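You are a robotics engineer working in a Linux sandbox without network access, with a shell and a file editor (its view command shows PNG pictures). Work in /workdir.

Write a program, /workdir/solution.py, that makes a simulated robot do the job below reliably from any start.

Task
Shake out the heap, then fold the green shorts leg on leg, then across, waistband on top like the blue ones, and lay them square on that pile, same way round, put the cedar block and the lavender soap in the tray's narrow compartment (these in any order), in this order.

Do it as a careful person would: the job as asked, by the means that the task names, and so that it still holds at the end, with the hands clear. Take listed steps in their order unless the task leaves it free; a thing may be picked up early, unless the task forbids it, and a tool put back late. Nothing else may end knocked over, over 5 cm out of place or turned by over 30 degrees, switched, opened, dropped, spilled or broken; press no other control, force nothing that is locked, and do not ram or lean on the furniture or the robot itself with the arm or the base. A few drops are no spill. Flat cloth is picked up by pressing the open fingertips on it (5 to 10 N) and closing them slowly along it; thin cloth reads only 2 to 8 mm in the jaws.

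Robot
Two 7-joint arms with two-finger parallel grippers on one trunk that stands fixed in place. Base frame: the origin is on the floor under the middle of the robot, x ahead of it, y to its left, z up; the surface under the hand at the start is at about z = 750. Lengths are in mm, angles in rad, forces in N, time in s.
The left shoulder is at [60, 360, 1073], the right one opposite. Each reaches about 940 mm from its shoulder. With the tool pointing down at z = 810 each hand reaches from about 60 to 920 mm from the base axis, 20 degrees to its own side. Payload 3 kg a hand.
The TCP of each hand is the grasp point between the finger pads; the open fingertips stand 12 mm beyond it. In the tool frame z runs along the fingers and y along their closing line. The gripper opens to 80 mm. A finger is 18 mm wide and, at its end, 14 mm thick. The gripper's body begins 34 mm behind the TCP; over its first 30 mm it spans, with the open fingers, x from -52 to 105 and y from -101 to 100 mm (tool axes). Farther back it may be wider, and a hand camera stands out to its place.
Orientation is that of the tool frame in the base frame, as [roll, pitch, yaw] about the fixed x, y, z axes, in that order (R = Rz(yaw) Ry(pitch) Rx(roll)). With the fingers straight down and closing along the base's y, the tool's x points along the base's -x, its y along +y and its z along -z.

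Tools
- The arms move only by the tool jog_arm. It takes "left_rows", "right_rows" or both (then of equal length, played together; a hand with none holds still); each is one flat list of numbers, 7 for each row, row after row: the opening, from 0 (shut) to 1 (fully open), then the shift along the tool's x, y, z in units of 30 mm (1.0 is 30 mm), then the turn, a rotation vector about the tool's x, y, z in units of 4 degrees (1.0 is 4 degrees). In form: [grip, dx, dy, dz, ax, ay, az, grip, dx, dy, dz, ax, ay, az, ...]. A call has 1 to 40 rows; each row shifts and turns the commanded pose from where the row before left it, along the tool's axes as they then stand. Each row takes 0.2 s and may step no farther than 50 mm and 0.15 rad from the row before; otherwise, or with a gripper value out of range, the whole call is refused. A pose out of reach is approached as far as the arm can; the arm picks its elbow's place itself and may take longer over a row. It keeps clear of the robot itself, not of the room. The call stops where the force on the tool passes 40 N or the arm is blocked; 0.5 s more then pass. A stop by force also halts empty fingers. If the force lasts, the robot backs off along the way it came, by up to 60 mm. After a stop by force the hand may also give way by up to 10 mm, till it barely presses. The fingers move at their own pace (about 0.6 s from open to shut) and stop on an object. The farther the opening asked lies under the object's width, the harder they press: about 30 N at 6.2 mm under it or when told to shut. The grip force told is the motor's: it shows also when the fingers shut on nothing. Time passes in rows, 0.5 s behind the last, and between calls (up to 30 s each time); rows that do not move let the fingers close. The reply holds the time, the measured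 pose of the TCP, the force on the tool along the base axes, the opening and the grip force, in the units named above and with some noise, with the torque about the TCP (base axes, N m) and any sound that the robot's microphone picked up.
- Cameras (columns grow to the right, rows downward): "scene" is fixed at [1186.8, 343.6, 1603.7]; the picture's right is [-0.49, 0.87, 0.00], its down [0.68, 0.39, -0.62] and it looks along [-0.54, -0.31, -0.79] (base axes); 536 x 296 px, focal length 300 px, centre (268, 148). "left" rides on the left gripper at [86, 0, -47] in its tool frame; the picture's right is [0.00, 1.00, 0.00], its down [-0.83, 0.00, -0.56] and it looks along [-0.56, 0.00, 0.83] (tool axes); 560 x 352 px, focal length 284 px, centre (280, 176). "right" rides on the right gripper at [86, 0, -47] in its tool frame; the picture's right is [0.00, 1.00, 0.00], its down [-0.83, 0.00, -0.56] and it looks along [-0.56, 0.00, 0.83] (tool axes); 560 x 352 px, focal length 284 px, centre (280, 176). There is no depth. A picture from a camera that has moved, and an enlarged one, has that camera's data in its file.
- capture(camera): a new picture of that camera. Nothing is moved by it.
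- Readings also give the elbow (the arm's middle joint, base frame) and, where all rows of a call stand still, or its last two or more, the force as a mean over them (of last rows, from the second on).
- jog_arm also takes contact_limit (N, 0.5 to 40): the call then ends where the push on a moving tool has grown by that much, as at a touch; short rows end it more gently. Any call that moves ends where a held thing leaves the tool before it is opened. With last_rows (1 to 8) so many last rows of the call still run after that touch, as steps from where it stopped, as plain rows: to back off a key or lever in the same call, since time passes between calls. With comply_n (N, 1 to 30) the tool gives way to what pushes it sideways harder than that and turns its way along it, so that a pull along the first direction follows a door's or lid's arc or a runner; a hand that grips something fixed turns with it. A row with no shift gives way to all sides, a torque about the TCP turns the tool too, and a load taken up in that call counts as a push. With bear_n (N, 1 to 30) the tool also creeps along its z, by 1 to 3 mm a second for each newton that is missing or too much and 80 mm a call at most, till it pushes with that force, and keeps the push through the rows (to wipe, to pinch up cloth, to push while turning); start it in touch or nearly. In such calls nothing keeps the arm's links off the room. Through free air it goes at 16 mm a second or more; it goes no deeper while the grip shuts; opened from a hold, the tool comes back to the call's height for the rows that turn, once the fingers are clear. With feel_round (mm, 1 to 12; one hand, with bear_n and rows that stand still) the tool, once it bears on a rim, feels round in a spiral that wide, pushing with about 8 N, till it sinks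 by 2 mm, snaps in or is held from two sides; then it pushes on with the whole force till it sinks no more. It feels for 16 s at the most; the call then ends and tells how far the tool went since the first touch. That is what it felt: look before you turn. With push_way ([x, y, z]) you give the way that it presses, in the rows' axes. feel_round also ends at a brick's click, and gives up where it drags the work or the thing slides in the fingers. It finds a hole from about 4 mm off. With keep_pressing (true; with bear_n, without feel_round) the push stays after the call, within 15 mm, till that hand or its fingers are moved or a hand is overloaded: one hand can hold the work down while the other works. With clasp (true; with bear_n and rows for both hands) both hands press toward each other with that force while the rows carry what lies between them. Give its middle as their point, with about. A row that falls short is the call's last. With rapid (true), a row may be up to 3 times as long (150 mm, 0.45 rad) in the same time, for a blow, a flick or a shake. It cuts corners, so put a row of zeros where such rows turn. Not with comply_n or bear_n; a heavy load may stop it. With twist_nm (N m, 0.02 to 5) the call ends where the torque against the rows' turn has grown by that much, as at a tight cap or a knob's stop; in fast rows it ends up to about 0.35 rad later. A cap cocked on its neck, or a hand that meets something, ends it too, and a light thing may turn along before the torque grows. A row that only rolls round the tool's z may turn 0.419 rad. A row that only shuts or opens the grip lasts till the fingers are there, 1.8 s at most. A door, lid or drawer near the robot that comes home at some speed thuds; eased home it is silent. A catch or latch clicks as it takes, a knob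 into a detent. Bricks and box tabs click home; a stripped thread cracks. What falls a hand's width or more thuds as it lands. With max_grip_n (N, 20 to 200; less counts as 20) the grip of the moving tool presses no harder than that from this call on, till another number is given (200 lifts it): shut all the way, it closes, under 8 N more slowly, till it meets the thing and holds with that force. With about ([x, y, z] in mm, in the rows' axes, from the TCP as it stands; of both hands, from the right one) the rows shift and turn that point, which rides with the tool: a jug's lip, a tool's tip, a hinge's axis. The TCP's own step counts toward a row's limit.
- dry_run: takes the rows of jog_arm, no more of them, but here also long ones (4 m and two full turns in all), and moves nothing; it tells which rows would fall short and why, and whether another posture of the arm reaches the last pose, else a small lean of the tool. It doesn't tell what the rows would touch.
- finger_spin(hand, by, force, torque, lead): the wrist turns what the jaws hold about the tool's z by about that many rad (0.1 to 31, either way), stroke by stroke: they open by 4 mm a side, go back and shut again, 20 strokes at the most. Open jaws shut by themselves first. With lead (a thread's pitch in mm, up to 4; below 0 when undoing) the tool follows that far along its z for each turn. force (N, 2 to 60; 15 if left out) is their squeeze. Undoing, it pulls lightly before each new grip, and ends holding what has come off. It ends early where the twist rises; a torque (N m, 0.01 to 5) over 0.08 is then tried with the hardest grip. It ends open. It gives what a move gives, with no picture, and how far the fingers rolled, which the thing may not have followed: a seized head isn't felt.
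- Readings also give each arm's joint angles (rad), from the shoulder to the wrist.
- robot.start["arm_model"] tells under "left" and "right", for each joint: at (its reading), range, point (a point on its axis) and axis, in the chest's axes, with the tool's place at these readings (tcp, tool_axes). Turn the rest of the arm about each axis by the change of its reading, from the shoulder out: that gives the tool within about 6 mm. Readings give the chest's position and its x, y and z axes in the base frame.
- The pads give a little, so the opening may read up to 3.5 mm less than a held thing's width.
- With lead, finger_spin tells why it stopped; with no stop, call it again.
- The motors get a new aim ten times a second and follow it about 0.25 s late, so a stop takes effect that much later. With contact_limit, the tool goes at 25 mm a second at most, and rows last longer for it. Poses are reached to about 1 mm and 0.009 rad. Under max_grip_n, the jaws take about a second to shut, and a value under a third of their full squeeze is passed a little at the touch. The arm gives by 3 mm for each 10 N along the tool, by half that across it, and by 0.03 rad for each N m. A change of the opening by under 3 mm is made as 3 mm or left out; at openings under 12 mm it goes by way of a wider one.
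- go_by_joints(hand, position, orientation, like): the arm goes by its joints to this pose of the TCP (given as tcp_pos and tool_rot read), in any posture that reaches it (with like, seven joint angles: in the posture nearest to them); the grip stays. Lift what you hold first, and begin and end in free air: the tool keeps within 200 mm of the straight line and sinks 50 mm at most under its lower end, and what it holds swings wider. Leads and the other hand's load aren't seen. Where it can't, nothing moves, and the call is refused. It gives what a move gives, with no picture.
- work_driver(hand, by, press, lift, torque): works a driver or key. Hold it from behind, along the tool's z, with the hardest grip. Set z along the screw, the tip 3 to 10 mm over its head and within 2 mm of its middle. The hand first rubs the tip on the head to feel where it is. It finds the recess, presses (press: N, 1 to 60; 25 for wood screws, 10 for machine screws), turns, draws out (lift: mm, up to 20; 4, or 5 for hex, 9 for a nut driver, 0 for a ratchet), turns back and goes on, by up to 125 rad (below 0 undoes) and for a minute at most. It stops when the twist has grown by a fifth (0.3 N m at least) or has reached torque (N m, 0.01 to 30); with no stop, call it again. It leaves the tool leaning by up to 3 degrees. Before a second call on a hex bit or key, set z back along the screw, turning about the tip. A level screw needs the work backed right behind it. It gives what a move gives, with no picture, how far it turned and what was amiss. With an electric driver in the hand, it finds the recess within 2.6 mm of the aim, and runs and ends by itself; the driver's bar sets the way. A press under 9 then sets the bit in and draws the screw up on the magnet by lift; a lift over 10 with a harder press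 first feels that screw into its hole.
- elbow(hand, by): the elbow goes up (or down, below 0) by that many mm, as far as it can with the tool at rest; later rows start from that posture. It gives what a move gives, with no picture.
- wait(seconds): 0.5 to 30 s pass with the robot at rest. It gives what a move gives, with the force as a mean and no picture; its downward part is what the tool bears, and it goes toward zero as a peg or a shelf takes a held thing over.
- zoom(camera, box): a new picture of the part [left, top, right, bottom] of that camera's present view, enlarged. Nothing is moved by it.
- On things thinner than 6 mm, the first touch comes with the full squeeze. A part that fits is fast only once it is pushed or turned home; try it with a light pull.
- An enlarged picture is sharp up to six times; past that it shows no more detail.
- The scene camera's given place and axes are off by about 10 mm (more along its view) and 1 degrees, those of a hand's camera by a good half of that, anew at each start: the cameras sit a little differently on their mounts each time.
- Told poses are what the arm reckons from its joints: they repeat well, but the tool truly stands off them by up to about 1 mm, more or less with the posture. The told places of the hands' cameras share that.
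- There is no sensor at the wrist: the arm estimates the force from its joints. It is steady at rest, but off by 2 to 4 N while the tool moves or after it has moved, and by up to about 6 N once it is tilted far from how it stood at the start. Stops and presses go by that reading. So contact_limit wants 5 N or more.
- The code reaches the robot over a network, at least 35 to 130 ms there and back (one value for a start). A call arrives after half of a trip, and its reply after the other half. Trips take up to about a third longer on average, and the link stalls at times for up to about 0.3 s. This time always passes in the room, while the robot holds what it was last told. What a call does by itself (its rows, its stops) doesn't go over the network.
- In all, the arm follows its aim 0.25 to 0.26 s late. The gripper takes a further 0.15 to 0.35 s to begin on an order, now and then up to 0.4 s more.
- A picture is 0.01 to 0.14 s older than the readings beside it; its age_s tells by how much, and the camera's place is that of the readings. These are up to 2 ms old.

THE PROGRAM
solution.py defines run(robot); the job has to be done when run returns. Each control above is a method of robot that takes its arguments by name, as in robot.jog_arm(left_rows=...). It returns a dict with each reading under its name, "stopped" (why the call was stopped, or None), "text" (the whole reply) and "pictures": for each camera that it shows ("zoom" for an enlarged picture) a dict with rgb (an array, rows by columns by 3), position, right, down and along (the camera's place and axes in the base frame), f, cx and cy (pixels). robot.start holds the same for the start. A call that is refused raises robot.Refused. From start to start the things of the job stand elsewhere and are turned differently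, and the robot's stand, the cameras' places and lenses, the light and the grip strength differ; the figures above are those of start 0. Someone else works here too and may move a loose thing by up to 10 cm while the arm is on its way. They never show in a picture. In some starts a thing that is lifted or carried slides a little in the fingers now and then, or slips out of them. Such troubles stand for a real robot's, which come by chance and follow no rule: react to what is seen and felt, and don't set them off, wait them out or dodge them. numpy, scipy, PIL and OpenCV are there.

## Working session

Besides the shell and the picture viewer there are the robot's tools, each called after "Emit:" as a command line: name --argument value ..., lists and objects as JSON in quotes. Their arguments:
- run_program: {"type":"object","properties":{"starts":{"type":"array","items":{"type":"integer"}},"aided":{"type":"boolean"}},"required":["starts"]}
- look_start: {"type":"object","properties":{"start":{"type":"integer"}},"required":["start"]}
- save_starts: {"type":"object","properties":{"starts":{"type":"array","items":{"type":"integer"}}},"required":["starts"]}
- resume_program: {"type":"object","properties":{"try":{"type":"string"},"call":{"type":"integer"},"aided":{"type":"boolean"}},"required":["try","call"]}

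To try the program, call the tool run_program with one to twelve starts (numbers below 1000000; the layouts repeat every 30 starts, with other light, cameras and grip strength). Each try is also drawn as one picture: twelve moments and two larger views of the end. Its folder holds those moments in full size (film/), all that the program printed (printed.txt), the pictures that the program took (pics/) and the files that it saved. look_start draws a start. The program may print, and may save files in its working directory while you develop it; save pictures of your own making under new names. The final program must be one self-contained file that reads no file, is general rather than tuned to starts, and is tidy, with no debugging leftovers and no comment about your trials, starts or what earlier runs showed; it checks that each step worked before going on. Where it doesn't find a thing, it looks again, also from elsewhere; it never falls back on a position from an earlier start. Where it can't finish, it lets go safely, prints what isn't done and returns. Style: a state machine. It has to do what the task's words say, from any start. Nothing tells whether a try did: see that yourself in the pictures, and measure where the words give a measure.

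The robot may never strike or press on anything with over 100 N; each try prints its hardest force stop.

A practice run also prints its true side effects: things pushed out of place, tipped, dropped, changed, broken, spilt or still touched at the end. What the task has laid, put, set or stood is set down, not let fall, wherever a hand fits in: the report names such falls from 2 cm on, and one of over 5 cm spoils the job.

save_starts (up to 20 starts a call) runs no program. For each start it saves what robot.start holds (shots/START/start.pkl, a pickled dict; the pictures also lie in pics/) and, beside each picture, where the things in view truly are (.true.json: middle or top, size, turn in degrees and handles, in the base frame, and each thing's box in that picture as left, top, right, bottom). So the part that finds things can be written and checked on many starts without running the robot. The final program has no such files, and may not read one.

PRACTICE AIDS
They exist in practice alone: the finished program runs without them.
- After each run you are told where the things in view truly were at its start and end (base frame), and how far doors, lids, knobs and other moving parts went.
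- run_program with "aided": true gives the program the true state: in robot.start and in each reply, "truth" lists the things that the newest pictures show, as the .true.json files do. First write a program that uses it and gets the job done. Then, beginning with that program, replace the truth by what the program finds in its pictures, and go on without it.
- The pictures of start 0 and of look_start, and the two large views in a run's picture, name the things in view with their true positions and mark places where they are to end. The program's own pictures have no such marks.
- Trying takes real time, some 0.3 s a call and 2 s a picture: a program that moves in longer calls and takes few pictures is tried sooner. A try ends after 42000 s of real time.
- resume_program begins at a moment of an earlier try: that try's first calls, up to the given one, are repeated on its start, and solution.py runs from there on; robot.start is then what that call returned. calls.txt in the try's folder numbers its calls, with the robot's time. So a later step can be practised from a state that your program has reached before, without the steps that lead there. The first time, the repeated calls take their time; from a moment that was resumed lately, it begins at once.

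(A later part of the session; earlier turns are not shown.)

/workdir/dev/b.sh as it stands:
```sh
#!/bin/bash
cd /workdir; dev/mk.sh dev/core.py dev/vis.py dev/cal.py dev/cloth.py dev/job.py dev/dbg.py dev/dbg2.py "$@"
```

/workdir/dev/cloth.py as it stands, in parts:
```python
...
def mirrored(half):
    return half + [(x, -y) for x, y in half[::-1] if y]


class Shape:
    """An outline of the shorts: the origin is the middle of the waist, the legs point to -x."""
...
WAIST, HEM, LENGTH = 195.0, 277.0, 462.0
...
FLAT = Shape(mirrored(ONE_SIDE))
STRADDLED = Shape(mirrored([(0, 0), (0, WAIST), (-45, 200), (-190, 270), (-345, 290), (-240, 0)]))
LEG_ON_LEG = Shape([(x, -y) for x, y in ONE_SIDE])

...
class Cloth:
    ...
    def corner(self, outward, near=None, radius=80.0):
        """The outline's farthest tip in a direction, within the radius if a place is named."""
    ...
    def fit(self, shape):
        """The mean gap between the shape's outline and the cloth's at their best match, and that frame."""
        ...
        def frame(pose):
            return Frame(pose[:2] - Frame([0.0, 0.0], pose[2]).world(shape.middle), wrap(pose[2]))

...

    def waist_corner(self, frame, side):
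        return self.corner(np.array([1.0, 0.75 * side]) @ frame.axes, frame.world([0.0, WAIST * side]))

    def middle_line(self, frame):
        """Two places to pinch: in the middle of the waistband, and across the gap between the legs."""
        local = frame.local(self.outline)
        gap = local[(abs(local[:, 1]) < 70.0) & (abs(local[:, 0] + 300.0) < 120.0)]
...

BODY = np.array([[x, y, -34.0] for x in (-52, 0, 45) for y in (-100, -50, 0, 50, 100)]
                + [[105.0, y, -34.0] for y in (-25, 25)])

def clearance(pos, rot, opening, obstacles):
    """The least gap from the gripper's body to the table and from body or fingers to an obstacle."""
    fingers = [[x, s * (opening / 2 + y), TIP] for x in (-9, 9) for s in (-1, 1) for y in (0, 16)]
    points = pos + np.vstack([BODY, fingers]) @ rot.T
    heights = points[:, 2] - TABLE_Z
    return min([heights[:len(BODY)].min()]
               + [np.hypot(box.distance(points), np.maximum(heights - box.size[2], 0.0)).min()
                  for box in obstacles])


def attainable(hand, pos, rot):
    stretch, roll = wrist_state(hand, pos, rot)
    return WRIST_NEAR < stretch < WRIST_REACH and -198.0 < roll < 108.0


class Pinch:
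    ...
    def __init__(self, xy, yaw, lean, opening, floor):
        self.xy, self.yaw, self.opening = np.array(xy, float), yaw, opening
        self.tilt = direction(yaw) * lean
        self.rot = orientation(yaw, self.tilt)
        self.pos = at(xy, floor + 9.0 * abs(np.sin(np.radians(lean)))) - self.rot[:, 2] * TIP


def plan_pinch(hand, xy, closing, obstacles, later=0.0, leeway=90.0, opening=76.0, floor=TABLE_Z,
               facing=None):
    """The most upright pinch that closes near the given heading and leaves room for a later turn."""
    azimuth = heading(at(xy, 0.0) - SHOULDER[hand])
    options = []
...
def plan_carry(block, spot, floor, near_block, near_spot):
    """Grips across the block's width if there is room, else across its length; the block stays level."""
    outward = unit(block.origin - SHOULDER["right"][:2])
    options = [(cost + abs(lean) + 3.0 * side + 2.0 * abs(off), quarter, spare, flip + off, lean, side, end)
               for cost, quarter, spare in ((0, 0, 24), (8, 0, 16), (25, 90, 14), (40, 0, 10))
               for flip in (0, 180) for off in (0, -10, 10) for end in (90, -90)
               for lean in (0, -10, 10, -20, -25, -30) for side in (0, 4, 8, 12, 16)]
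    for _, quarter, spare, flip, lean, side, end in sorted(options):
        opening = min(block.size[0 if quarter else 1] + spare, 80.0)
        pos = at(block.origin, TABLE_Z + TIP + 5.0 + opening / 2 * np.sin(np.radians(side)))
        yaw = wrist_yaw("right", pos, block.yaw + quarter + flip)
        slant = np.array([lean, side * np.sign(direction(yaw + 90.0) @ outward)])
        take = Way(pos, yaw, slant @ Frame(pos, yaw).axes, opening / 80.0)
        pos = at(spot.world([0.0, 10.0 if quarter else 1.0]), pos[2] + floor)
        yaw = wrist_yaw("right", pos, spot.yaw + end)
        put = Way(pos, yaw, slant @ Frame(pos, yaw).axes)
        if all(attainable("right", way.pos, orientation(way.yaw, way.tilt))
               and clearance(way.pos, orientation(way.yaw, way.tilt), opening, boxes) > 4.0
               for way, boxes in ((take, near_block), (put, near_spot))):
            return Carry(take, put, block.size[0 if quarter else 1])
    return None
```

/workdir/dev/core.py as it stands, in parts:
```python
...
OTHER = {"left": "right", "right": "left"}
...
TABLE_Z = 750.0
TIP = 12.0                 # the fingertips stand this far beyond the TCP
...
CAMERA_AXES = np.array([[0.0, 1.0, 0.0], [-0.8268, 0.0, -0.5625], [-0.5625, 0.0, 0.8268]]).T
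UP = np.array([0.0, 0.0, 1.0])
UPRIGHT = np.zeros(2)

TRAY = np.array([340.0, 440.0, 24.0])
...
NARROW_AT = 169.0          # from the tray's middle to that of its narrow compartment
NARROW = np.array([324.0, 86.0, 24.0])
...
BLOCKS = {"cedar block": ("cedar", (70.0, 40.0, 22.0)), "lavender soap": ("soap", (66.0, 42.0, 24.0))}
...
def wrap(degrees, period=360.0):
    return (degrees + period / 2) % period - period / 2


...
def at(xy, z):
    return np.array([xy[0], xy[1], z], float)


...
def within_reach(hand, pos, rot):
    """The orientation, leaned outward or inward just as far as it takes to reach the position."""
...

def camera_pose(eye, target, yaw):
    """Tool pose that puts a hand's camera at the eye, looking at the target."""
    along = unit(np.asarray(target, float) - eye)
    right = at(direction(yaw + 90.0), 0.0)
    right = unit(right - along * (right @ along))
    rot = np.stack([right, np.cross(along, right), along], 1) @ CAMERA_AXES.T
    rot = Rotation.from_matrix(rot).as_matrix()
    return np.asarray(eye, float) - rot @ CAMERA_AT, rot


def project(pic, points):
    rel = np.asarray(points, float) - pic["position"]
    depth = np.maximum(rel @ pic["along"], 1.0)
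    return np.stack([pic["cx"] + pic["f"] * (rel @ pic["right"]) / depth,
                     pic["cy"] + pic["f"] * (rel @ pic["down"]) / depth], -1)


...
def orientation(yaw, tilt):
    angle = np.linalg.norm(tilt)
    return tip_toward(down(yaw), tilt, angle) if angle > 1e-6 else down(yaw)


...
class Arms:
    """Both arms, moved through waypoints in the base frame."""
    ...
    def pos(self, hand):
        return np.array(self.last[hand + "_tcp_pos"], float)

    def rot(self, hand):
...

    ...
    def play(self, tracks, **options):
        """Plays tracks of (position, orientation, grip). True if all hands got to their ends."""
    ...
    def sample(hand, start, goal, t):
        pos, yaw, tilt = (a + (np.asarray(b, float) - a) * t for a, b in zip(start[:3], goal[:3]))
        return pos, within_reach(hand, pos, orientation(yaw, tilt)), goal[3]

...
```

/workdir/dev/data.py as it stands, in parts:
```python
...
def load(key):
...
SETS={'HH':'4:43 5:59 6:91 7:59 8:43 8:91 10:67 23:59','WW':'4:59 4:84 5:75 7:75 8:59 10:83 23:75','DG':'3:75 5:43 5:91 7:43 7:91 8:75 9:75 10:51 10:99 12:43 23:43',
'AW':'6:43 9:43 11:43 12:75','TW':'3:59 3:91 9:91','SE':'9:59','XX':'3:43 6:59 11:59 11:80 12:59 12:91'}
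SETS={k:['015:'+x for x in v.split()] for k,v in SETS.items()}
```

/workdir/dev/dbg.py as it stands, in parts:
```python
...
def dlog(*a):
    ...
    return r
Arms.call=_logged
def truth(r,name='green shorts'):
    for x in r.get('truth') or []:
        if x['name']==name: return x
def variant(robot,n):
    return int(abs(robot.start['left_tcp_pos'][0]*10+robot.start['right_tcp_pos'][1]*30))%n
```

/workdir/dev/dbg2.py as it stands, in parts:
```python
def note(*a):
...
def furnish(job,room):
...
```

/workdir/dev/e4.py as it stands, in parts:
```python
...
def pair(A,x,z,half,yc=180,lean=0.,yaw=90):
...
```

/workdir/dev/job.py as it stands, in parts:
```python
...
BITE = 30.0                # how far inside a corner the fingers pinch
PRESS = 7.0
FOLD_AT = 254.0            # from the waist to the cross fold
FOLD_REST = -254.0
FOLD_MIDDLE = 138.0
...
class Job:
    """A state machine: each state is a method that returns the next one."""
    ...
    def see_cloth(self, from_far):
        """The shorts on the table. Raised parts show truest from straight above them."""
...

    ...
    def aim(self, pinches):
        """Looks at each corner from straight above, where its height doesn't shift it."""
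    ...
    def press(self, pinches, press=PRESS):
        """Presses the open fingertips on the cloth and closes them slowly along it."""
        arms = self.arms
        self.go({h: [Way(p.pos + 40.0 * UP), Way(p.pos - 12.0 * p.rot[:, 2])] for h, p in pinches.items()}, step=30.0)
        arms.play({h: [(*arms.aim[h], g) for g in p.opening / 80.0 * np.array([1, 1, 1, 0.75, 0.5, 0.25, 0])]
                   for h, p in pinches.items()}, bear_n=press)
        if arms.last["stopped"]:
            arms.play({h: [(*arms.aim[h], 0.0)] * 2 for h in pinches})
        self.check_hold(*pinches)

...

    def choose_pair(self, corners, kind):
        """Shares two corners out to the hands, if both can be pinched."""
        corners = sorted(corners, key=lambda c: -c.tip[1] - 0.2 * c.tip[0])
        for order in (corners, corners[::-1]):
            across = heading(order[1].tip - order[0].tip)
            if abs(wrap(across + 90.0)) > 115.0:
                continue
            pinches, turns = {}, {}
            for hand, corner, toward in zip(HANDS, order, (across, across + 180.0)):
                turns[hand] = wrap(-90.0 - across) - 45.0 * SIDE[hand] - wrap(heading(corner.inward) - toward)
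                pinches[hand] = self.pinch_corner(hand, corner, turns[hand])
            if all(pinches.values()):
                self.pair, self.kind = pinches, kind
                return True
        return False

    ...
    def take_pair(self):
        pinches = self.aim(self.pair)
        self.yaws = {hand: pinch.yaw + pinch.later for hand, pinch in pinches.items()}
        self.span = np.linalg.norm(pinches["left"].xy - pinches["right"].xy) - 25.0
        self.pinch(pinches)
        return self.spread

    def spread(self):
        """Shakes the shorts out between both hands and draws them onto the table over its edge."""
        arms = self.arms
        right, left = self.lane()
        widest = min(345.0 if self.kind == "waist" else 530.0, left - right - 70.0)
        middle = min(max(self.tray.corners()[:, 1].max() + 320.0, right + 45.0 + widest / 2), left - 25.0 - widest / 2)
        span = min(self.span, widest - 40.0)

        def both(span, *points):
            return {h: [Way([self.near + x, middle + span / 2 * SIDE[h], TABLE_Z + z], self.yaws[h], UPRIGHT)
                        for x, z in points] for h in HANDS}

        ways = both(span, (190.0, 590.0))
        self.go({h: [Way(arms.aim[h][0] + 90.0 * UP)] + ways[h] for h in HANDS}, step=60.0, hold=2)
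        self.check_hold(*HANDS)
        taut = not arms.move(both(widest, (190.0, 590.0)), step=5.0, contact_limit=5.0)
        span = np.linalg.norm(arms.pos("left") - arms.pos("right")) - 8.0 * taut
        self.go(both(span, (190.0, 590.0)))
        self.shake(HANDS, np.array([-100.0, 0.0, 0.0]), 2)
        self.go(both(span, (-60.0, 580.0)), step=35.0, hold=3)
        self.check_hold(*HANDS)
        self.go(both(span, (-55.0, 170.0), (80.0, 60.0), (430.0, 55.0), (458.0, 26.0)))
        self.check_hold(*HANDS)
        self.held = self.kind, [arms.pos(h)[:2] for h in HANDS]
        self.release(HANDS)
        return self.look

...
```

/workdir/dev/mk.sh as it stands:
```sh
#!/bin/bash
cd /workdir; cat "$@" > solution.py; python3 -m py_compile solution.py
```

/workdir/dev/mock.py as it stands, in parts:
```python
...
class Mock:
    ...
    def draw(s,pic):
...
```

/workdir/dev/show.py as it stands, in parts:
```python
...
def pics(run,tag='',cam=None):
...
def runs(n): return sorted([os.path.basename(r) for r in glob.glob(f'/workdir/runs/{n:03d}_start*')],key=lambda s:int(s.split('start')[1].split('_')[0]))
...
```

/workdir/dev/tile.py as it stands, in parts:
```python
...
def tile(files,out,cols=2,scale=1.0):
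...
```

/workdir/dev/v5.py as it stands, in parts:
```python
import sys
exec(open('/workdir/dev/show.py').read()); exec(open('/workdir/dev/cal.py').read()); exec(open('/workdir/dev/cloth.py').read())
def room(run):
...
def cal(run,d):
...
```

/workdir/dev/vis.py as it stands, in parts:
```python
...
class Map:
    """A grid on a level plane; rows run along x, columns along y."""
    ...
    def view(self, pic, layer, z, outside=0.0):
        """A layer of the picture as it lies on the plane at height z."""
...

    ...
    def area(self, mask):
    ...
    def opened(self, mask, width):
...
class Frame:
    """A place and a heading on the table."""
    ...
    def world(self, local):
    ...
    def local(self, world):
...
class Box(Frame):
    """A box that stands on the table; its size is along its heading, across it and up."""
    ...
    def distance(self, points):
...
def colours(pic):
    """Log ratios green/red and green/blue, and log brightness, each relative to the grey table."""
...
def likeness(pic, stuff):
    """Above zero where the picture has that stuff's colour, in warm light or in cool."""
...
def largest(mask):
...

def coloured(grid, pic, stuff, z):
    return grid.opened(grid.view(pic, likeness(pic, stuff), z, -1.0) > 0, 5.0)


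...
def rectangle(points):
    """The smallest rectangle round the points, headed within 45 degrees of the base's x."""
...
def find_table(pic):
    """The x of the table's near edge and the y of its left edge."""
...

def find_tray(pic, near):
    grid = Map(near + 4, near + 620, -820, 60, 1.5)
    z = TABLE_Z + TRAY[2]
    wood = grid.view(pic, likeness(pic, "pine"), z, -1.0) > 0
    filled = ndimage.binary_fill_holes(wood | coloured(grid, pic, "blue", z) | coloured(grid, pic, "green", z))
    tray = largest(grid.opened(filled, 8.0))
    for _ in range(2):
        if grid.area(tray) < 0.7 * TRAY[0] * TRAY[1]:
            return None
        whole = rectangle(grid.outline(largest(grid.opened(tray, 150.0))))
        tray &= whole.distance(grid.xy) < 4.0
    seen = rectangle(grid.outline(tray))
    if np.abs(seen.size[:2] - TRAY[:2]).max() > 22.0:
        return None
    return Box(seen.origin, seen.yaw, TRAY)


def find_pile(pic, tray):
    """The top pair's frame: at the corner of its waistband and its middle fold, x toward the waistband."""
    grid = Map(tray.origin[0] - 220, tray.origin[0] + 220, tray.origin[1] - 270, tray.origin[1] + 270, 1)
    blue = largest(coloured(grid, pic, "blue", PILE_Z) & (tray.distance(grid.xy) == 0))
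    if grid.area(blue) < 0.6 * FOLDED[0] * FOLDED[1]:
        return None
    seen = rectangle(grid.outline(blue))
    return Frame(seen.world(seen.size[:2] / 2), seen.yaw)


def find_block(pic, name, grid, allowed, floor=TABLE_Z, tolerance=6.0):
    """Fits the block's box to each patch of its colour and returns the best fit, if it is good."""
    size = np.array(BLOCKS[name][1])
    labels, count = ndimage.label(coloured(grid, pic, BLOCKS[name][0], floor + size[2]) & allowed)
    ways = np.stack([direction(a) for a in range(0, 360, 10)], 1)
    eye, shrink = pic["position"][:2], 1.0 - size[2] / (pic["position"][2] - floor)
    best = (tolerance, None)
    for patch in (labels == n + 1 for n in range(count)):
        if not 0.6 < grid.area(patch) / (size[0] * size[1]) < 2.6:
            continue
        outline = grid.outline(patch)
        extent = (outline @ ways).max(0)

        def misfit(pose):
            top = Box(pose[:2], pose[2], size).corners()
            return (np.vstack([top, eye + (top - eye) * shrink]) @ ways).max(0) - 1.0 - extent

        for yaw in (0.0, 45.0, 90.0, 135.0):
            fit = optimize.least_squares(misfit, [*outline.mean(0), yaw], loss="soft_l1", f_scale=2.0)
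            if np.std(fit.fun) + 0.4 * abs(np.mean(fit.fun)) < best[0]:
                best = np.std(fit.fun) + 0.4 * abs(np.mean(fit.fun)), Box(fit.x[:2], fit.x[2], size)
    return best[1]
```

View /workdir/dev/v.png

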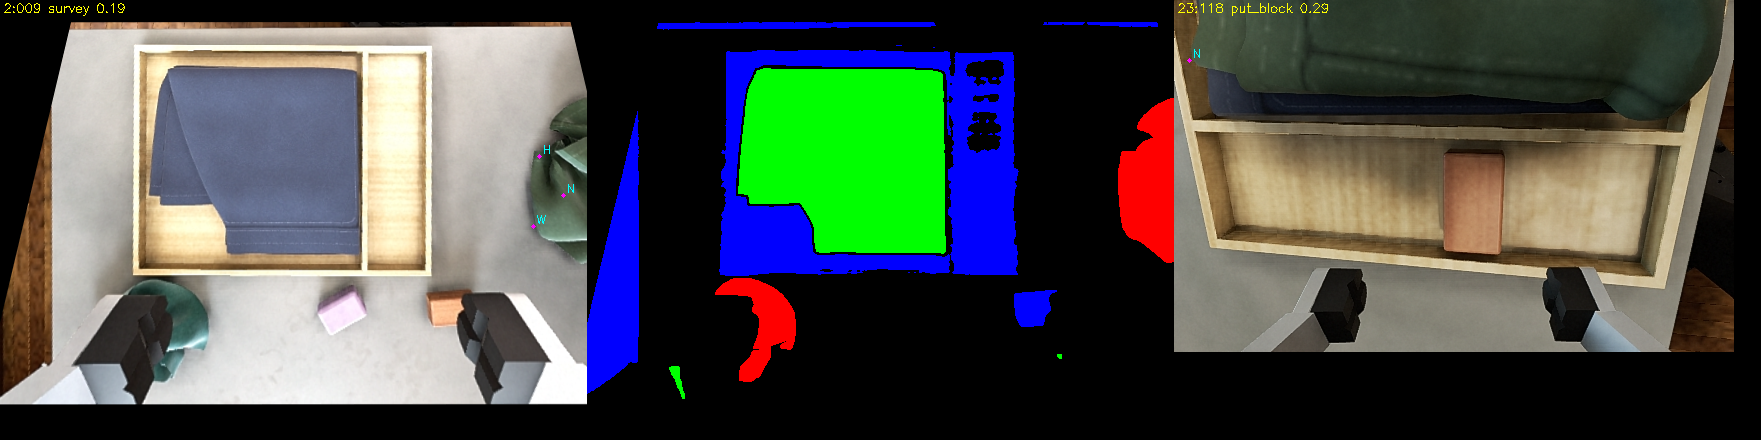

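```bash
cd /workdir && python3 - <<'E'
exec(open('/workdir/dev/data.py').read())
ims=[]
for run in runs(15):
    P=pics(run,'survey'); d=P[-1]; ims.append(draw(d,Map(330,1000,-720,-20,2.6),765,marks=False))
    T={t['name']:t for t in d['truth']}; out=run[4:]
    for d in [x for x in pics(run,'','right') if x['tag'] in('survey',)][-3:-2]+[x for x in pics(run,'','right') if x['tag'] in('put_block',)][-2:]:
        d=cal(run,d); T={t['name']:t for t in d['truth']}; C=colours(d['pic']); o=''
        for n in('cedar block',"tray's narrow compartment"):
            if n in T:
                c=np.array(T[n].get('centre') or T[n]['top'])+([0,0,11] if n[0]=='c' else [-120,0,0]); u,v=project(d['pic'],c).astype(int)
                if 4<u<555 and 4<v<290: o+=f" {n[0]}{np.median(C[v-3:v+4,u-3:u+4].reshape(-1,3),0).round(2)}"
        out+=' |'+o
    print(out)
tile(ims,'/workdir/dev/v.png',6)
E
```

```text
start2 | c[-0.24  0.26 -0.06] t[-0.04  0.12  0.18]
start3 | c[-0.33  0.29  0.02] t[-0.06  0.13  0.42]
start4 | c[-0.34  0.3  -0.02] t[-0.08  0.18  0.35] | c[-0.26  0.21  0.18] t[-0.08  0.2   0.39] | c[-0.36  0.32  0.16]
start5 | c[-0.34  0.3  -0.03] t[-0.07  0.17  0.31]
start6 | c[-0.25  0.28 -0.09] t[-0.08  0.17  0.13]
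start7 | c[-0.36  0.3  -0.06] t[-0.08  0.18  0.32]
start8 | c[-0.36  0.31 -0.11] t[-0.1   0.23  0.23]
start9 | c[-0.36  0.3  -0.06] t[-0.1  0.2  0.3]
start10 | c[-0.25  0.28 -0.08] t[-0.06  0.13  0.14]
start11 | c[-0.32  0.3  -0.08] t[-0.09  0.24  0.18]
start12 | c[-0.36  0.3  -0.06] t[-0.07  0.15  0.38]
start23 | c[-0.33  0.29 -0.03] t[-0.08  0.15  0.32] | c[-0.27  0.22  0.03] t[-0.06  0.12  0.3 ] | c[-0.33  0.28  0.13] t[-0.12  0.27  0.38]
```

View /workdir/dev/v.png

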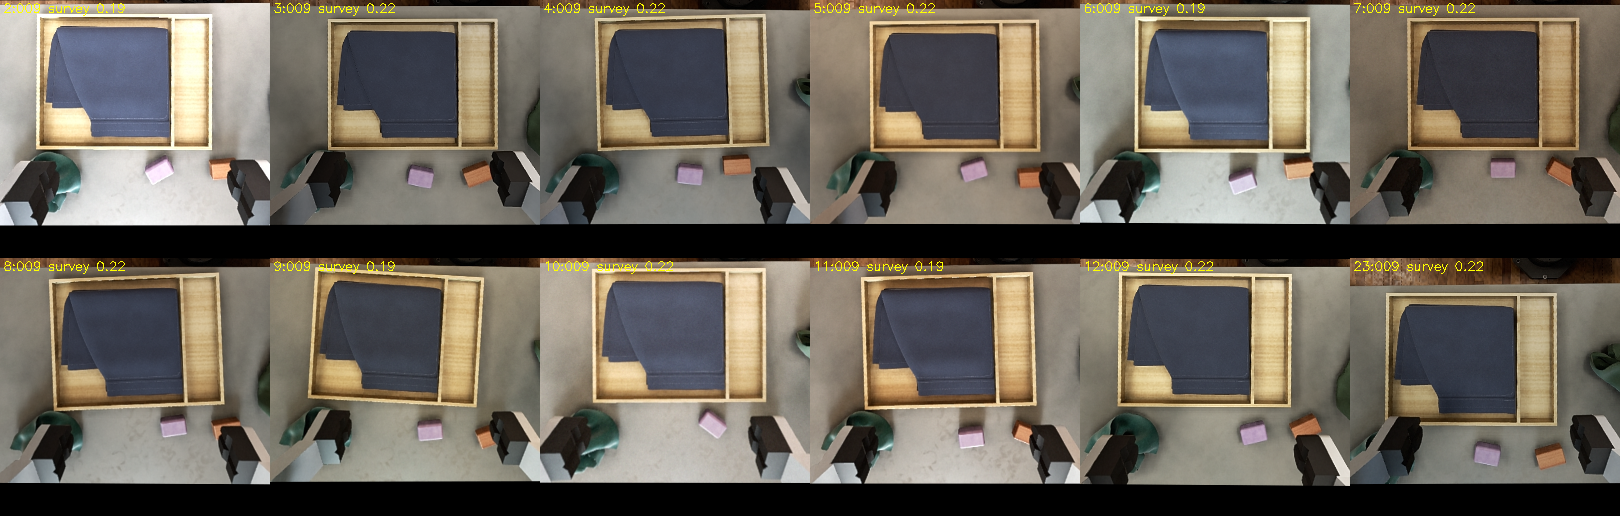

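```bash
cd /workdir && python3 - <<'E'
s=open('dev/vis.py').read()
s=s.replace('''def coloured(grid, pic, stuff, z):
    return grid.opened(grid.view(pic, likeness(pic, stuff), z, -1.0) > 0, 5.0)''','''def coloured(grid, pic, stuff, z, margin=0.0):
    return grid.opened(grid.view(pic, likeness(pic, stuff), z, -1.0) > margin, 5.0)''')
s=s.replace('''    filled = ndimage.binary_fill_holes(wood | coloured(grid, pic, "blue", z) | coloured(grid, pic, "green", z))
''','''    parts = wood | coloured(grid, pic, "blue", z) | coloured(grid, pic, "green", z)
    filled = ndimage.binary_fill_holes(~grid.opened(~parts, 10.0))
''')
s=s.replace('''    labels, count = ndimage.label(coloured(grid, pic, BLOCKS[name][0], floor + size[2]) & allowed)
''','''    patches = []
    for margin in (0.0, 0.025):
        labels, count = ndimage.label(coloured(grid, pic, BLOCKS[name][0], floor + size[2], margin) & allowed)
        areas = np.bincount(labels.ravel()) * grid.cell ** 2 / (size[0] * size[1])
        patches += [labels == n for n in range(1, count + 1) if 0.6 < areas[n] < 2.6]
''')
s=s.replace('''    for patch in (labels == n + 1 for n in range(count)):
        if not 0.6 < grid.area(patch) / (size[0] * size[1]) < 2.6:
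            continue
''','''    for patch in patches:
''')
open('dev/vis.py','w').write(s)

s=open('dev/cloth.py').read()
a=s.index('BODY = np.array'); b=s.index('def clearance')
body=s[a:b]; s=s[:a]+s[b:]
s=s.replace('''STRADDLED = Shape(mirrored([(0, 0), (0, WAIST), (-45, 200), (-190, 270), (-345, 290), (-240, 0)]))
''','''TUCKED = Shape(mirrored([(-18, 0), (0, 167), (-35, 158), (-200, 208), (-450, 250), (-465, 60), (-285, 12),
                         (-280, 0)]))
STRADDLED = Shape(mirrored([(4, 0), (0, 187), (-45, 190), (-150, 232), (-260, 255), (-440, 282), (-448, 255),
                            (-285, 0)]))
''')
s=s.replace('''        if all(attainable("right", way.pos, orientation(way.yaw, way.tilt))
''','''        if all(attainable("right", way.pos, orientation(way.yaw, way.tilt))
               and way.pos[2] > lowest_height(orientation(way.yaw, way.tilt))
''')
open('dev/cloth.py','w').write(s)
s=open('dev/core.py').read()
s=s.replace('UP = np.array([0.0, 0.0, 1.0])\n',body.rstrip()+'\nUP = np.array([0.0, 0.0, 1.0])\n',1)
s=s.replace('''def camera_pose(''','''def lowest_height(rot):
    """How low the TCP may go with the gripper's body still well clear of the table."""
    return TABLE_Z + 14.0 - (BODY @ rot.T)[:, 2].min()


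def camera_pose(''')
s=s.replace('''        return pos, within_reach(hand, pos, orientation(yaw, tilt)), goal[3]''','''        rot = within_reach(hand, pos, orientation(yaw, tilt))
        return at(pos, max(pos[2], lowest_height(rot))), rot, goal[3]''')
open('dev/core.py','w').write(s)
E
python3 - <<'E'
exec(open('/workdir/dev/data.py').read())
import time
for run in runs(15)+runs(6)[:0]:
    P=[cal(run,d) for d in pics(run,'survey')]; T={t['name']:t for t in P[-1]['truth']}; near=find_table(P[-2]['pic'])[0]
    o=run[4:]
    for d in P[1::2]:
        t=find_tray(d['pic'],near); tt=T['pine linen tray']
        o+=f" {(t.origin-tt['centre'][:2]).round()} {wrap(t.yaw-tt['yaw'],90):.1f}" if t else ' None'
    tray=find_tray(P[-1]['pic'],near); G=Map(near+10,near+640,-700,300,1.5); nar=Box(tray.world([0,NARROW_AT]),tray.yaw,NARROW)
    for d in P+[cal(run,d) for d in pics(run,'','right') if 'block' in d['tag']]:
        T={t['name']:t for t in d['truth']}
        for n in BLOCKS:
            b=find_block(d['pic'],n,G,tray.distance(G.xy)>2) or find_block(d['pic'],n,G,nar.distance(G.xy)<3,756)
            if b and n in T: o+=f" {n[0]}{np.linalg.norm(b.origin-T[n]['centre'][:2]):.0f}/{abs(wrap(b.yaw-T[n]['yaw'],180)):.0f}"
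            elif 'block' in d['tag']: o+=f' {n[0]}-'
    print(o)
def flip(c): return [(x,-y) for x,y in c]
DG=[(0,-280),(-20,50),(10,285),(-40,265),(-280,215),(-430,140),(-300,-70),(-220,-60),(-150,-170)]
AW=[(10,-310),(5,20),(70,110),(70,300),(-10,300),(-280,70),(-190,-110),(-70,-260)]
SH={'FL':FLAT,'TU':TUCKED,'ST':STRADDLED,'D1':Shape(DG),'D2':Shape(flip(DG)),'A1':Shape(AW),'A2':Shape(flip(AW)),'LL':LEG_ON_LEG}
for k,v in SETS.items():
    for key in v:
        d,c,r=load(key); t=time.time(); f={n:c.fit(s) for n,s in SH.items()}
        print(k,key[4:],' '.join(f'{n}{m:.0f}'+(f'@{fr.yaw:.0f}' if i==0 else '') for i,(n,(m,fr)) in enumerate(sorted(f.items(),key=lambda x:x[1][0])[:3])),'| ST%.0f'%f['ST'][0],end=' ;; ')
    print()
print(time.time()-t)
E
```

```text
start2 None None [-1. -2.] 1.0 c8/3 l6/1 c4/1 l4/1 c10/1 l11/1 c9/0 l5/1 c2/5 l5/3 l4/1
start3 None None [ 2. -0.] 0.0 c4/1 l3/1 c3/0 l2/3 c2/1 l1/1 c3/2 l5/4 c1/0 l1/1 c1/0 l1/0
start4 None None [-2.  1.] 0.5 c2/3 l2/4 c2/1 l1/2 c1/0 l0/2 c2/0 l1/1 c1/4 l0/2 c1/2 l2/0 c0/0 l2/1 c0/0 l3/2 c1/0 l- c2/2 l2/1 c- l2/1 c1/1 l1/2
start5 None None [0. 1.] -0.4 c0/2 l1/2 c3/1 l2/1 c1/2 l2/1 c1/1 l1/2 c0/4 l2/3 c1/6 l3/0
start6 None None [ 1. -1.] 0.0 c1/0 l2/10 c1/1 l3/0 c0/2 l2/0 c1/1 c1/2 l1/10 c1/0 l2/0
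start7 None None [ 1. -1.] 0.3 c2/0 l2/2 c3/1 l1/1 c2/0 l1/2 c3/2 l2/1 c2/1 l2/0 c2/1 l2/0
start8 None None [ 1. -3.] 0.4 c3/3 l2/4 c2/1 l1/1 c1/0 l1/4 c1/1 l2/1 c2/0 l1/7 l2/7Traceback (most recent call last):
  File "<stdin>", line 9, in <module>
AttributeError: 'NoneType' object has no attribute 'world'
```

```bash
cd /workdir && python3 - <<'E'
s=open('dev/vis.py').read()
a=s.index('def find_tray'); b=s.index('def find_pile')
s=s[:a]+'''def find_tray(pic, near):
    """Fits the tray's rim to the outline of the wood and of what lies in it."""
    grid = Map(near + 4, near + 620, -820, 60, 1.5)
    z = TABLE_Z + TRAY[2]
    wood = grid.view(pic, likeness(pic, "pine"), z, -1.0) > 0
    parts = wood | coloured(grid, pic, "blue", z) | coloured(grid, pic, "green", z)
    filled = largest(grid.opened(ndimage.binary_fill_holes(~grid.opened(~parts, 10.0)), 20.0))
    core = largest(grid.opened(filled, 190.0))
    if grid.area(core) < 0.5 * TRAY[0] * TRAY[1]:
        return None
    outline, guess = grid.outline(filled)[::2], rectangle(grid.outline(core))

    def misfit(pose):
        return (abs(Frame(pose[:2], pose[2]).local(outline)) - TRAY[:2] / 2 - pose[3]).max(1)

    pose = np.array([*guess.origin, guess.yaw, 0.0])
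    for scale in (6.0, 2.0):
        pose = optimize.least_squares(misfit, pose, loss="cauchy", f_scale=scale).x
    matched = (abs(misfit(pose)) < 4.0).sum() * 2 * grid.cell
    return Box(pose[:2], pose[2], TRAY) if matched > 1.3 * TRAY[:2].sum() and abs(pose[3]) < 8.0 else None


'''+s[b:]
open('dev/vis.py','w').write(s)
E
python3 - <<'E'
exec(open('/workdir/dev/data.py').read())
import time
for run in runs(15):
    P=[cal(run,d) for d in pics(run,'survey')]; T={t['name']:t for t in P[-1]['truth']}; near=find_table(P[-2]['pic'])[0]
    o=run[4:]
    for d in P[1::2]+[cal(run,d) for d in pics(run,'','right') if d['tag'] in('fold_across','check_pile','finish')]:
        t=find_tray(d['pic'],near); tt=T['pine linen tray']
        o+=f" {(t.origin-tt['centre'][:2]).round()} {wrap(t.yaw-tt['yaw'],90):.1f}" if t else ' None'
    tray=find_tray(P[-1]['pic'],near); G=Map(near+10,near+640,-700,300,1.5); nar=Box(tray.world([0,NARROW_AT]),tray.yaw,NARROW)
    for d in [cal(run,d) for d in pics(run,'','right') if 'block' in d['tag']]:
        T={t['name']:t for t in d['truth']}
        for n in BLOCKS:
            b=find_block(d['pic'],n,G,tray.distance(G.xy)>2) or find_block(d['pic'],n,G,nar.distance(G.xy)<3,756)
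            if b and n in T: o+=f" {n[0]}{np.linalg.norm(b.origin-T[n]['centre'][:2]):.0f}/{abs(wrap(b.yaw-T[n]['yaw'],180)):.0f}"
            elif 'block' in d['tag']: o+=f' {n[0]}-'
    print(o)
def flip(c): return [(x,-y) for x,y in c]
DG=[(0,-280),(-20,50),(10,285),(-40,265),(-280,215),(-430,140),(-300,-70),(-220,-60),(-150,-170)]
AW=[(10,-310),(5,20),(70,110),(70,300),(-10,300),(-280,70),(-190,-110),(-70,-260)]
SH={'FL':FLAT,'TU':TUCKED,'ST':STRADDLED,'D1':Shape(DG),'D2':Shape(flip(DG)),'A1':Shape(AW),'A2':Shape(flip(AW)),'LL':LEG_ON_LEG}
for k,v in SETS.items():
    print(k,end=' ')
    for key in v:
        d,c,r=load(key); t=time.time(); f={n:c.fit(s) for n,s in SH.items()}
        print(key[4:],' '.join(f'{n}{m:.0f}'+(f'@{fr.yaw:.0f}' if i==0 else '') for i,(n,(m,fr)) in enumerate(sorted(f.items(),key=lambda x:x[1][0])[:2])),'ST%.0f'%f['ST'][0],end=' | ')
    print()
print(time.time()-t)
E
```

```text
start2 [ 2. 94.] 0.5 [3. 0.] 0.7 [ 0. -2.] 0.7
start3 [-1.  2.] -0.1 [-2.  1.] 0.0 [0. 1.] -0.1
start4 [-8. 42.] -0.2 [-0.  0.] 0.1 [ 0. -0.] 0.2 [ 0. -0.] 0.2 [ 0. -0.] 0.1 [-0. -0.] 0.2 c0/0 l2/1 c0/0 l3/2 c1/0 l- c2/2 l2/1 c- l2/1 c1/1 l1/2
start5 [ 1. 46.] -0.6 [-0.  1.] -0.3 [0. 2.] -0.3
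start6 [-1. -0.] -0.3 [-1.  0.] -0.3 [-1. -0.] -0.3
start7 [-1.  2.] 0.1 [-2. -0.] 0.2 [ 0. -0.] 0.1
start8 None [-1.  0.] 0.1 [ 0. -0.] 0.2
start9 None [0. 1.] 0.7 [1. 0.] 0.5
start10 None [-2.  0.] -0.1 [ 0. -0.] -0.2
start11 [-2. 60.] -0.2 [-2.  0.] -0.0 [ 1. -0.] -0.0
start12 None [4. 1.] 0.4 [ 1. -0.] 0.4
start23 None [-1. -0.] 0.3 [ 0. -1.] 0.3 [ 1. -0.] 0.2 [ 1. -0.] 0.2 [ 0. -0.] 0.2 c1/0 l0/1 c1/1 l- c1/1 l1/1 c1/1 l- c0/1 l- c0/1 l0/1 c0/1 l0/1 c- l2/0 c0/0 l1/1
HH 4:43 ST9@177 FL28 ST9 | 5:59 ST10@-178 TU27 ST10 | 6:91 ST9@-177 FL29 ST9 | 7:59 ST5@-179 FL24 ST5 | 8:43 ST7@178 FL22 ST7 | 8:91 ST5@179 FL24 ST5 | 10:67 ST20@169 D123 ST20 | 23:59 ST7@176 FL25 ST7 | 
WW 4:59 TU6@0 FL25 ST30 | 4:84 FL12@3 TU12 ST20 | 5:75 TU14@-1 FL27 ST28 | 7:75 TU5@0 FL23 ST28 | 8:59 TU6@-0 FL22 ST27 | 10:83 TU16@2 D128 ST36 | 23:75 TU5@-0 FL20 ST25 | 
DG 3:75 D110@-1 D222 ST34 | 5:43 D115@-6 A220 ST38 | 5:91 D215@8 D125 ST31 | 7:43 D114@-7 D223 ST34 | 7:91 D211@3 D120 ST31 | 8:75 D213@5 D123 ST31 | 9:75 D219@-141 D119 ST32 | 10:51 D210@-0 D118 ST33 | 10:99 D16@-1 D217 ST33 | 12:43 D111@-2 D215 ST31 | 23:43 D211@1 D121 ST30 | 
AW 6:43 A19@2 A216 ST34 | 9:43 A111@-3 A219 ST42 | 11:43 A29@-10 A114 ST35 | 12:75 A217@-13 A122 ST27 | 
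TW 3:59 D123@9 ST26 ST26 | 3:91 ST23@-172 D125 ST23 | 9:91 D126@4 D228 ST38 | 
SE 9:59 FL17@75 TU20 ST20 | 
XX 3:43 A118@1 A220 ST52 | 6:59 D220@108 D123 ST41 | 11:59 D115@-94 D221 ST29 | 11:80 A221@-6 A124 ST45 | 12:59 A127@-40 A228 ST32 | 12:91 D120@-16 A129 ST32 | 
0.32561445236206055
```

```bash
cd /workdir && python3 - <<'E'
s=open('dev/vis.py').read()
s=s.replace('''    matched = (abs(misfit(pose)) < 4.0).sum() * 2 * grid.cell
    return Box(pose[:2], pose[2], TRAY) if matched > 1.3 * TRAY[:2].sum() and abs(pose[3]) < 8.0 else None
''','''    tray = Box(pose[:2], pose[2], TRAY)
    rim = tray.local(outline[abs(misfit(pose)) < 4.0]) / (TRAY[:2] / 2)
    sides = np.concatenate([(rim > 0.95).sum(0), (rim < -0.95).sum(0)]) * 2 * grid.cell
    return tray if sides.min() > 90.0 and sides.sum() > 1.3 * TRAY[:2].sum() and abs(pose[3]) < 8.0 else None
''')
open('dev/vis.py','w').write(s)

s=open('dev/cloth.py').read()
s=s.replace('''        self.pos = at(xy, floor + 9.0 * abs(np.sin(np.radians(lean)))) - self.rot[:, 2] * TIP
''','''        self.pos = at(xy, floor + 9.0 * abs(np.sin(np.radians(lean)))) - self.rot[:, 2] * TIP
        self.slide = np.zeros(3)

    def keep_still(self, toward):
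        """Has the hand follow the closing, so that the finger on that side stays where it stands."""
        self.slide = self.rot[:, 1] * np.sign(self.rot[:2, 1] @ toward) * self.opening / 2
''')
s=s.replace('''    def waist_corner(self, frame, side):
        return self.corner(np.array([1.0, 0.75 * side]) @ frame.axes, frame.world([0.0, WAIST * side]))
''','''    def waist_corner(self, frame, side):
        return self.corner(np.array([1.0, 0.75 * side]) @ frame.axes, frame.world([0.0, WAIST * side]))

    def hem_corner(self, frame, side):
        return self.corner(np.array([-1.0, 0.75 * side]) @ frame.axes, frame.world([-450.0, 270.0 * side]))
''')
open('dev/cloth.py','w').write(s)
s=open('dev/job.py').read()
s=s.replace('''        arms.play({h: [(*arms.aim[h], g) for g in p.opening / 80.0 * np.array([1, 1, 1, 0.75, 0.5, 0.25, 0])]
                   for h, p in pinches.items()}, bear_n=press)''','''        arms.play({h: [(arms.aim[h][0] + p.slide * shut, arms.aim[h][1], p.opening / 80.0 * (1.0 - shut))
                       for shut in (0.0, 0.0, 0.0, 0.25, 0.5, 0.75, 1.0, 1.0)] for h, p in pinches.items()}, bear_n=press)''')
s=s.replace('''        self.span = np.linalg.norm(pinches["left"].xy - pinches["right"].xy) - 25.0
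''','''        if self.kind == "waist":
            for hand, pinch in pinches.items():
                pinch.keep_still(pinches[OTHER[hand]].xy - pinch.xy)
        ends = [pinch.xy + pinch.slide[:2] for pinch in pinches.values()]
        self.span = np.linalg.norm(ends[0] - ends[1]) - 25.0
''')
s=s.replace('''min(345.0 if self.kind == "waist" else 530.0, left - right - 70.0)''','''min(WIDEST[self.kind], left - right - 100.0)''')
s=s.replace('''PRESS = 7.0
''','''PRESS = 7.0
WIDEST = {"waist": 345.0, "seam": 450.0, "tips": 500.0}
''')
s=s.replace('''    def choose_pair(self, corners, kind):''','''    def choose_pair(self, corners, kind, ordered=False):''')
s=s.replace('''        corners = sorted(corners, key=lambda c: -c.tip[1] - 0.2 * c.tip[0])
''','''        if not ordered:
            corners = sorted(corners, key=lambda c: -c.tip[1] - 0.2 * c.tip[0])
''')
open('dev/job.py','w').write(s)
s=open('dev/dbg.py').read()
s=s.replace("Arms.call=_logged\n","""Arms.call=_logged
_play=Arms.play
def _played(self,tracks,**o):
    ok=_play(self,tracks,**o)
    if not ok and not self.last['stopped']:
        dlog('  # OFF',{h:((self.pos(h)-t[-1][0]).round(),round(Rotation.from_matrix(t[-1][1].T@self.rot(h)).magnitude(),3),np.round(self.last[h+'_joint angles'],2)) for h,t in tracks.items()})
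    return ok
Arms.play=_played
""")
open('dev/dbg.py','w').write(s)
E
grep ROOM runs/015_start4/log.txt | sed 's/ROOM /\nROOM=/; s/np.float64(\([-0-9.]*\))/\1/g' > dev/room4.py; cat dev/room4.py; sed -n '40,44p' runs/015_start4/calls.txt
cat > dev/e11.py <<'E'
def mock_setup(r):
    r.poly=lambda:(Frame([400,225],177).world(STRADDLED.corners),755)
def run(robot):
    job=Job(robot); furnish(job,ROOM); A=job.arms; A.tag='look'
    c=job.cloth=job.see_cloth(False); m,f=c.fit(STRADDLED)
    if VARIANT=='B': ok=job.choose_pair([c.waist_corner(f,s) for s in(1,-1)],'waist')
    else: ok=job.choose_pair([c.waist_corner(f,1),c.hem_corner(f,1)],'seam',True)
    note(ok,{h:(p.xy,p.yaw,p.tilt,p.later) for h,p in job.pair.items()})
    job.run(job.take_pair,lambda j,n: n in('look','let_go'))
    A.tag='look'; job.see_cloth(True)
E
for v in A B; do echo "VARIANT='$v'" > dev/var.py; dev/b.sh dev/room4.py dev/var.py dev/e11.py; python3 dev/mock.py 4; grep '#' /tmp/mock/log.txt | cut -c1-250; done
```

```text
ROOM={'mount': {'left': [-7.268, -0.63, -5.317, 0.109, 0.886, -0.127], 'right': [2.513, -1.949, -4.093, 0.474, 0.33, -0.642]}, 'near': 340.0, 'left': 502.0, 'tray': [534.3, -346.9, 2.23], 'pile': [660.6, -231.8, 2.18], 'blocks': {'cedar block': [752.3, -201.3, -87.8], 'lavender soap': [775.6, -323.5, 84.3]}}
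40 76.0 s jog_arm
41 82.1 s jog_arm
42 84.5 s jog_arm
43 84.5 s capture
44 87.0 s jog_arm
call 14 WRIST 0.2
clock 28.600000000000005 calls 17
  # True {'left': (array([411.3,  58.1]), np.float64(40.457523657257724), array([0., 0.]), -175.4575236572577), 'right': (array([806.2, -50.7]), np.float64(140.43433513463256), array([ 19.3, -15.9]), 4.565664865367438)}
  # aim left [388.5  38.6] [391.8  35.2] [0.8 0.6]
  # aim right [825.7 -73.6] [826.  -83.2] [-0.6  0.8]
call 7 WRIST 0.09
call 8 WRIST 0.04
call 14 WRIST 0.19
clock 28.400000000000002 calls 17
  # True {'left': (array([426.1, 393.2]), np.float64(-45.71470803820512), array([ 0., -0.]), -89.28529196179485), 'right': (array([411.3,  58.1]), np.float64(40.457523657257696), array([0., 0.]), 94.54247634274228)}
  # aim left [405.2 414.7] [406.6 409.8] [ 0.7 -0.7]
  # aim right [388.5  38.6] [385.2  39.1] [0.8 0.7]
```

Emit:
resume_program --try "015_start4" --call 42 --aided true

```text
start 4: the program ran to its end; ended at 95 s after 10 calls; force stops 0; side effects: none; picture: runs/016_start4/film.png
truly, at the start (base frame, mm): green shorts middle [576.0, 117.0, 781.0], its own corners (two of the hem, then the upper outer ends) [[530.0, 158.0, 751.0], [550.0, 50.0, 751.0], [561.0, 39.0, 783.0], [470.0, 115.0, 752.0]], the middle of its top edge [610.0, 37.0, 807.0], 22% lying open; cedar block middle [753.0, -202.0, 761.0], turned -86.0 degrees; tray's narrow compartment top [528.0, -178.0, 756.0], turned -88.0 degrees; lavender soap middle [777.0, -324.0, 762.0], turned -96.0 degrees; folded blue shorts middle [537.0, -391.0, 780.0], turned -87.0 degrees; pine linen tray middle [534.0, -347.0, 762.0], turned -88.0 degrees; folded blue shorts middle [522.0, -402.0, 764.0], turned -89.0 degrees
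truly, at the end (base frame, mm): green shorts middle [631.0, 229.0, 757.0], its own corners (two of the hem, then the upper outer ends) [[840.0, -81.0, 756.0], [766.0, 452.0, 794.0], [426.0, 414.0, 758.0], [404.0, 69.0, 765.0]], the middle of its top edge [413.0, 242.0, 752.0], 66% lying open; cedar block middle [753.0, -202.0, 761.0], turned -86.0 degrees; tray's narrow compartment top [528.0, -178.0, 756.0], turned -88.0 degrees; lavender soap middle [777.0, -324.0, 762.0], turned -96.0 degrees; folded blue shorts middle [537.0, -391.0, 780.0], turned -87.0 degrees; folded blue shorts middle [522.0, -402.0, 764.0], turned -89.0 degrees; pine linen tray middle [534.0, -347.0, 762.0], turned -88.0 degrees
```

```bash
cd /workdir; cat runs/016_start4/log.txt | cut -c1-520
```

```text
[1 85.2s 970r] look L(451 188 1265) g79.9 f(1 -1 -0) R(534 -342 1127) g79.5 f(-0 2 2) | 840 -81 756 / 775 451 793 / 437 427 759 / 406 67 767 / 415 246 752 0.67 818.0 
[2] capture left look
  # True {'left': (array([457.3, 402.2]), np.float64(-46.079978146549486), array([ 0., -0.]), -88.92002185345049), 'right': (array([430.2,  84.7]), np.float64(39.905735783691625), array([0., 0.]), 95.0942642163084)}
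[3 87.0s 973r] take_pair L(476 374 918) g75.8 f(0 -3 -1) R(454 106 918) g75.5 f(-1 -0 3) | 840 -81 756 / 775 451 793 / 437 427 759 / 406 67 767 / 415 246 752 0.67 818.0 
[4] capture left take_pair
  # aim left [436.5 423.8] [435.5 424.5] [ 0.7 -0.7]
[5] capture right take_pair
  # aim right [407.2  65.5] [408.4  66. ] [0.8 0.6]
[6 88.2s 975r] take_pair L(451 401 837) g75.8 f(-0 -4 -1) R(430 84 838) g75.5 f(-1 1 2) | 840 -81 756 / 775 451 793 / 437 427 759 / 406 67 767 / 415 246 752 0.67 818.0 
[7 89.5s 981r] take_pair L(450 400 774) g75.8 f(-4 -3 0) R(430 84 775) g75.5 f(-1 1 1) | 840 -81 756 / 775 451 793 / 437 428 758 / 406 67 767 / 415 246 752 0.67 818.0 
[8 92.2s 1010r] take_pair L(424 374 765) g0.0 f(3 -0 5) R(405 113 766) g0.0 f(1 1 3) | 840 -81 756 / 765 453 794 / 423 410 758 / 401 75 761 / 413 242 752 0.66 818.0 
  # MISHAP the cloth is not in the fingers
[9 95.2s 1020r] look L(672 190 1257) g79.9 f(-2 0 -1) R(533 -341 1125) g79.9 f(-0 2 2) | 840 -81 756 / 766 452 794 / 426 414 758 / 404 69 765 / 413 242 752 0.66 818.0 
[10] capture left look
```

```bash
cd /workdir && echo "VARIANT='A'" > dev/var.py; dev/b.sh dev/room4.py dev/var.py dev/e11.py
```

```text
(no output)
```

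Emit:
resume_program --try "015_start4" --call 42 --aided true

```text
start 4: the program ran to its end; ended at 117 s after 17 calls; force stops 0; side effects: none; picture: runs/017_start4/film.png
truly, at the start (base frame, mm): green shorts middle [576.0, 117.0, 781.0], its own corners (two of the hem, then the upper outer ends) [[530.0, 158.0, 751.0], [550.0, 50.0, 751.0], [561.0, 39.0, 783.0], [470.0, 115.0, 752.0]], the middle of its top edge [610.0, 37.0, 807.0], 22% lying open; cedar block middle [753.0, -202.0, 761.0], turned -86.0 degrees; tray's narrow compartment top [528.0, -178.0, 756.0], turned -88.0 degrees; lavender soap middle [777.0, -324.0, 762.0], turned -96.0 degrees; folded blue shorts middle [537.0, -391.0, 780.0], turned -87.0 degrees; pine linen tray middle [534.0, -347.0, 762.0], turned -88.0 degrees; folded blue shorts middle [522.0, -402.0, 764.0], turned -89.0 degrees
truly, at the end (base frame, mm): green shorts middle [584.0, 251.0, 750.0], its own corners (two of the hem, then the upper outer ends) [[820.0, -30.0, 752.0], [332.0, 158.0, 621.0], [496.0, 513.0, 761.0], [828.0, 404.0, 762.0]], the middle of its top edge [666.0, 456.0, 752.0], 81% lying open; cedar block middle [753.0, -202.0, 761.0], turned -86.0 degrees; tray's narrow compartment top [528.0, -178.0, 756.0], turned -88.0 degrees; lavender soap middle [777.0, -324.0, 762.0], turned -96.0 degrees; folded blue shorts middle [537.0, -391.0, 780.0], turned -87.0 degrees; folded blue shorts middle [522.0, -402.0, 764.0], turned -89.0 degrees; pine linen tray middle [534.0, -347.0, 762.0], turned -88.0 degrees
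```

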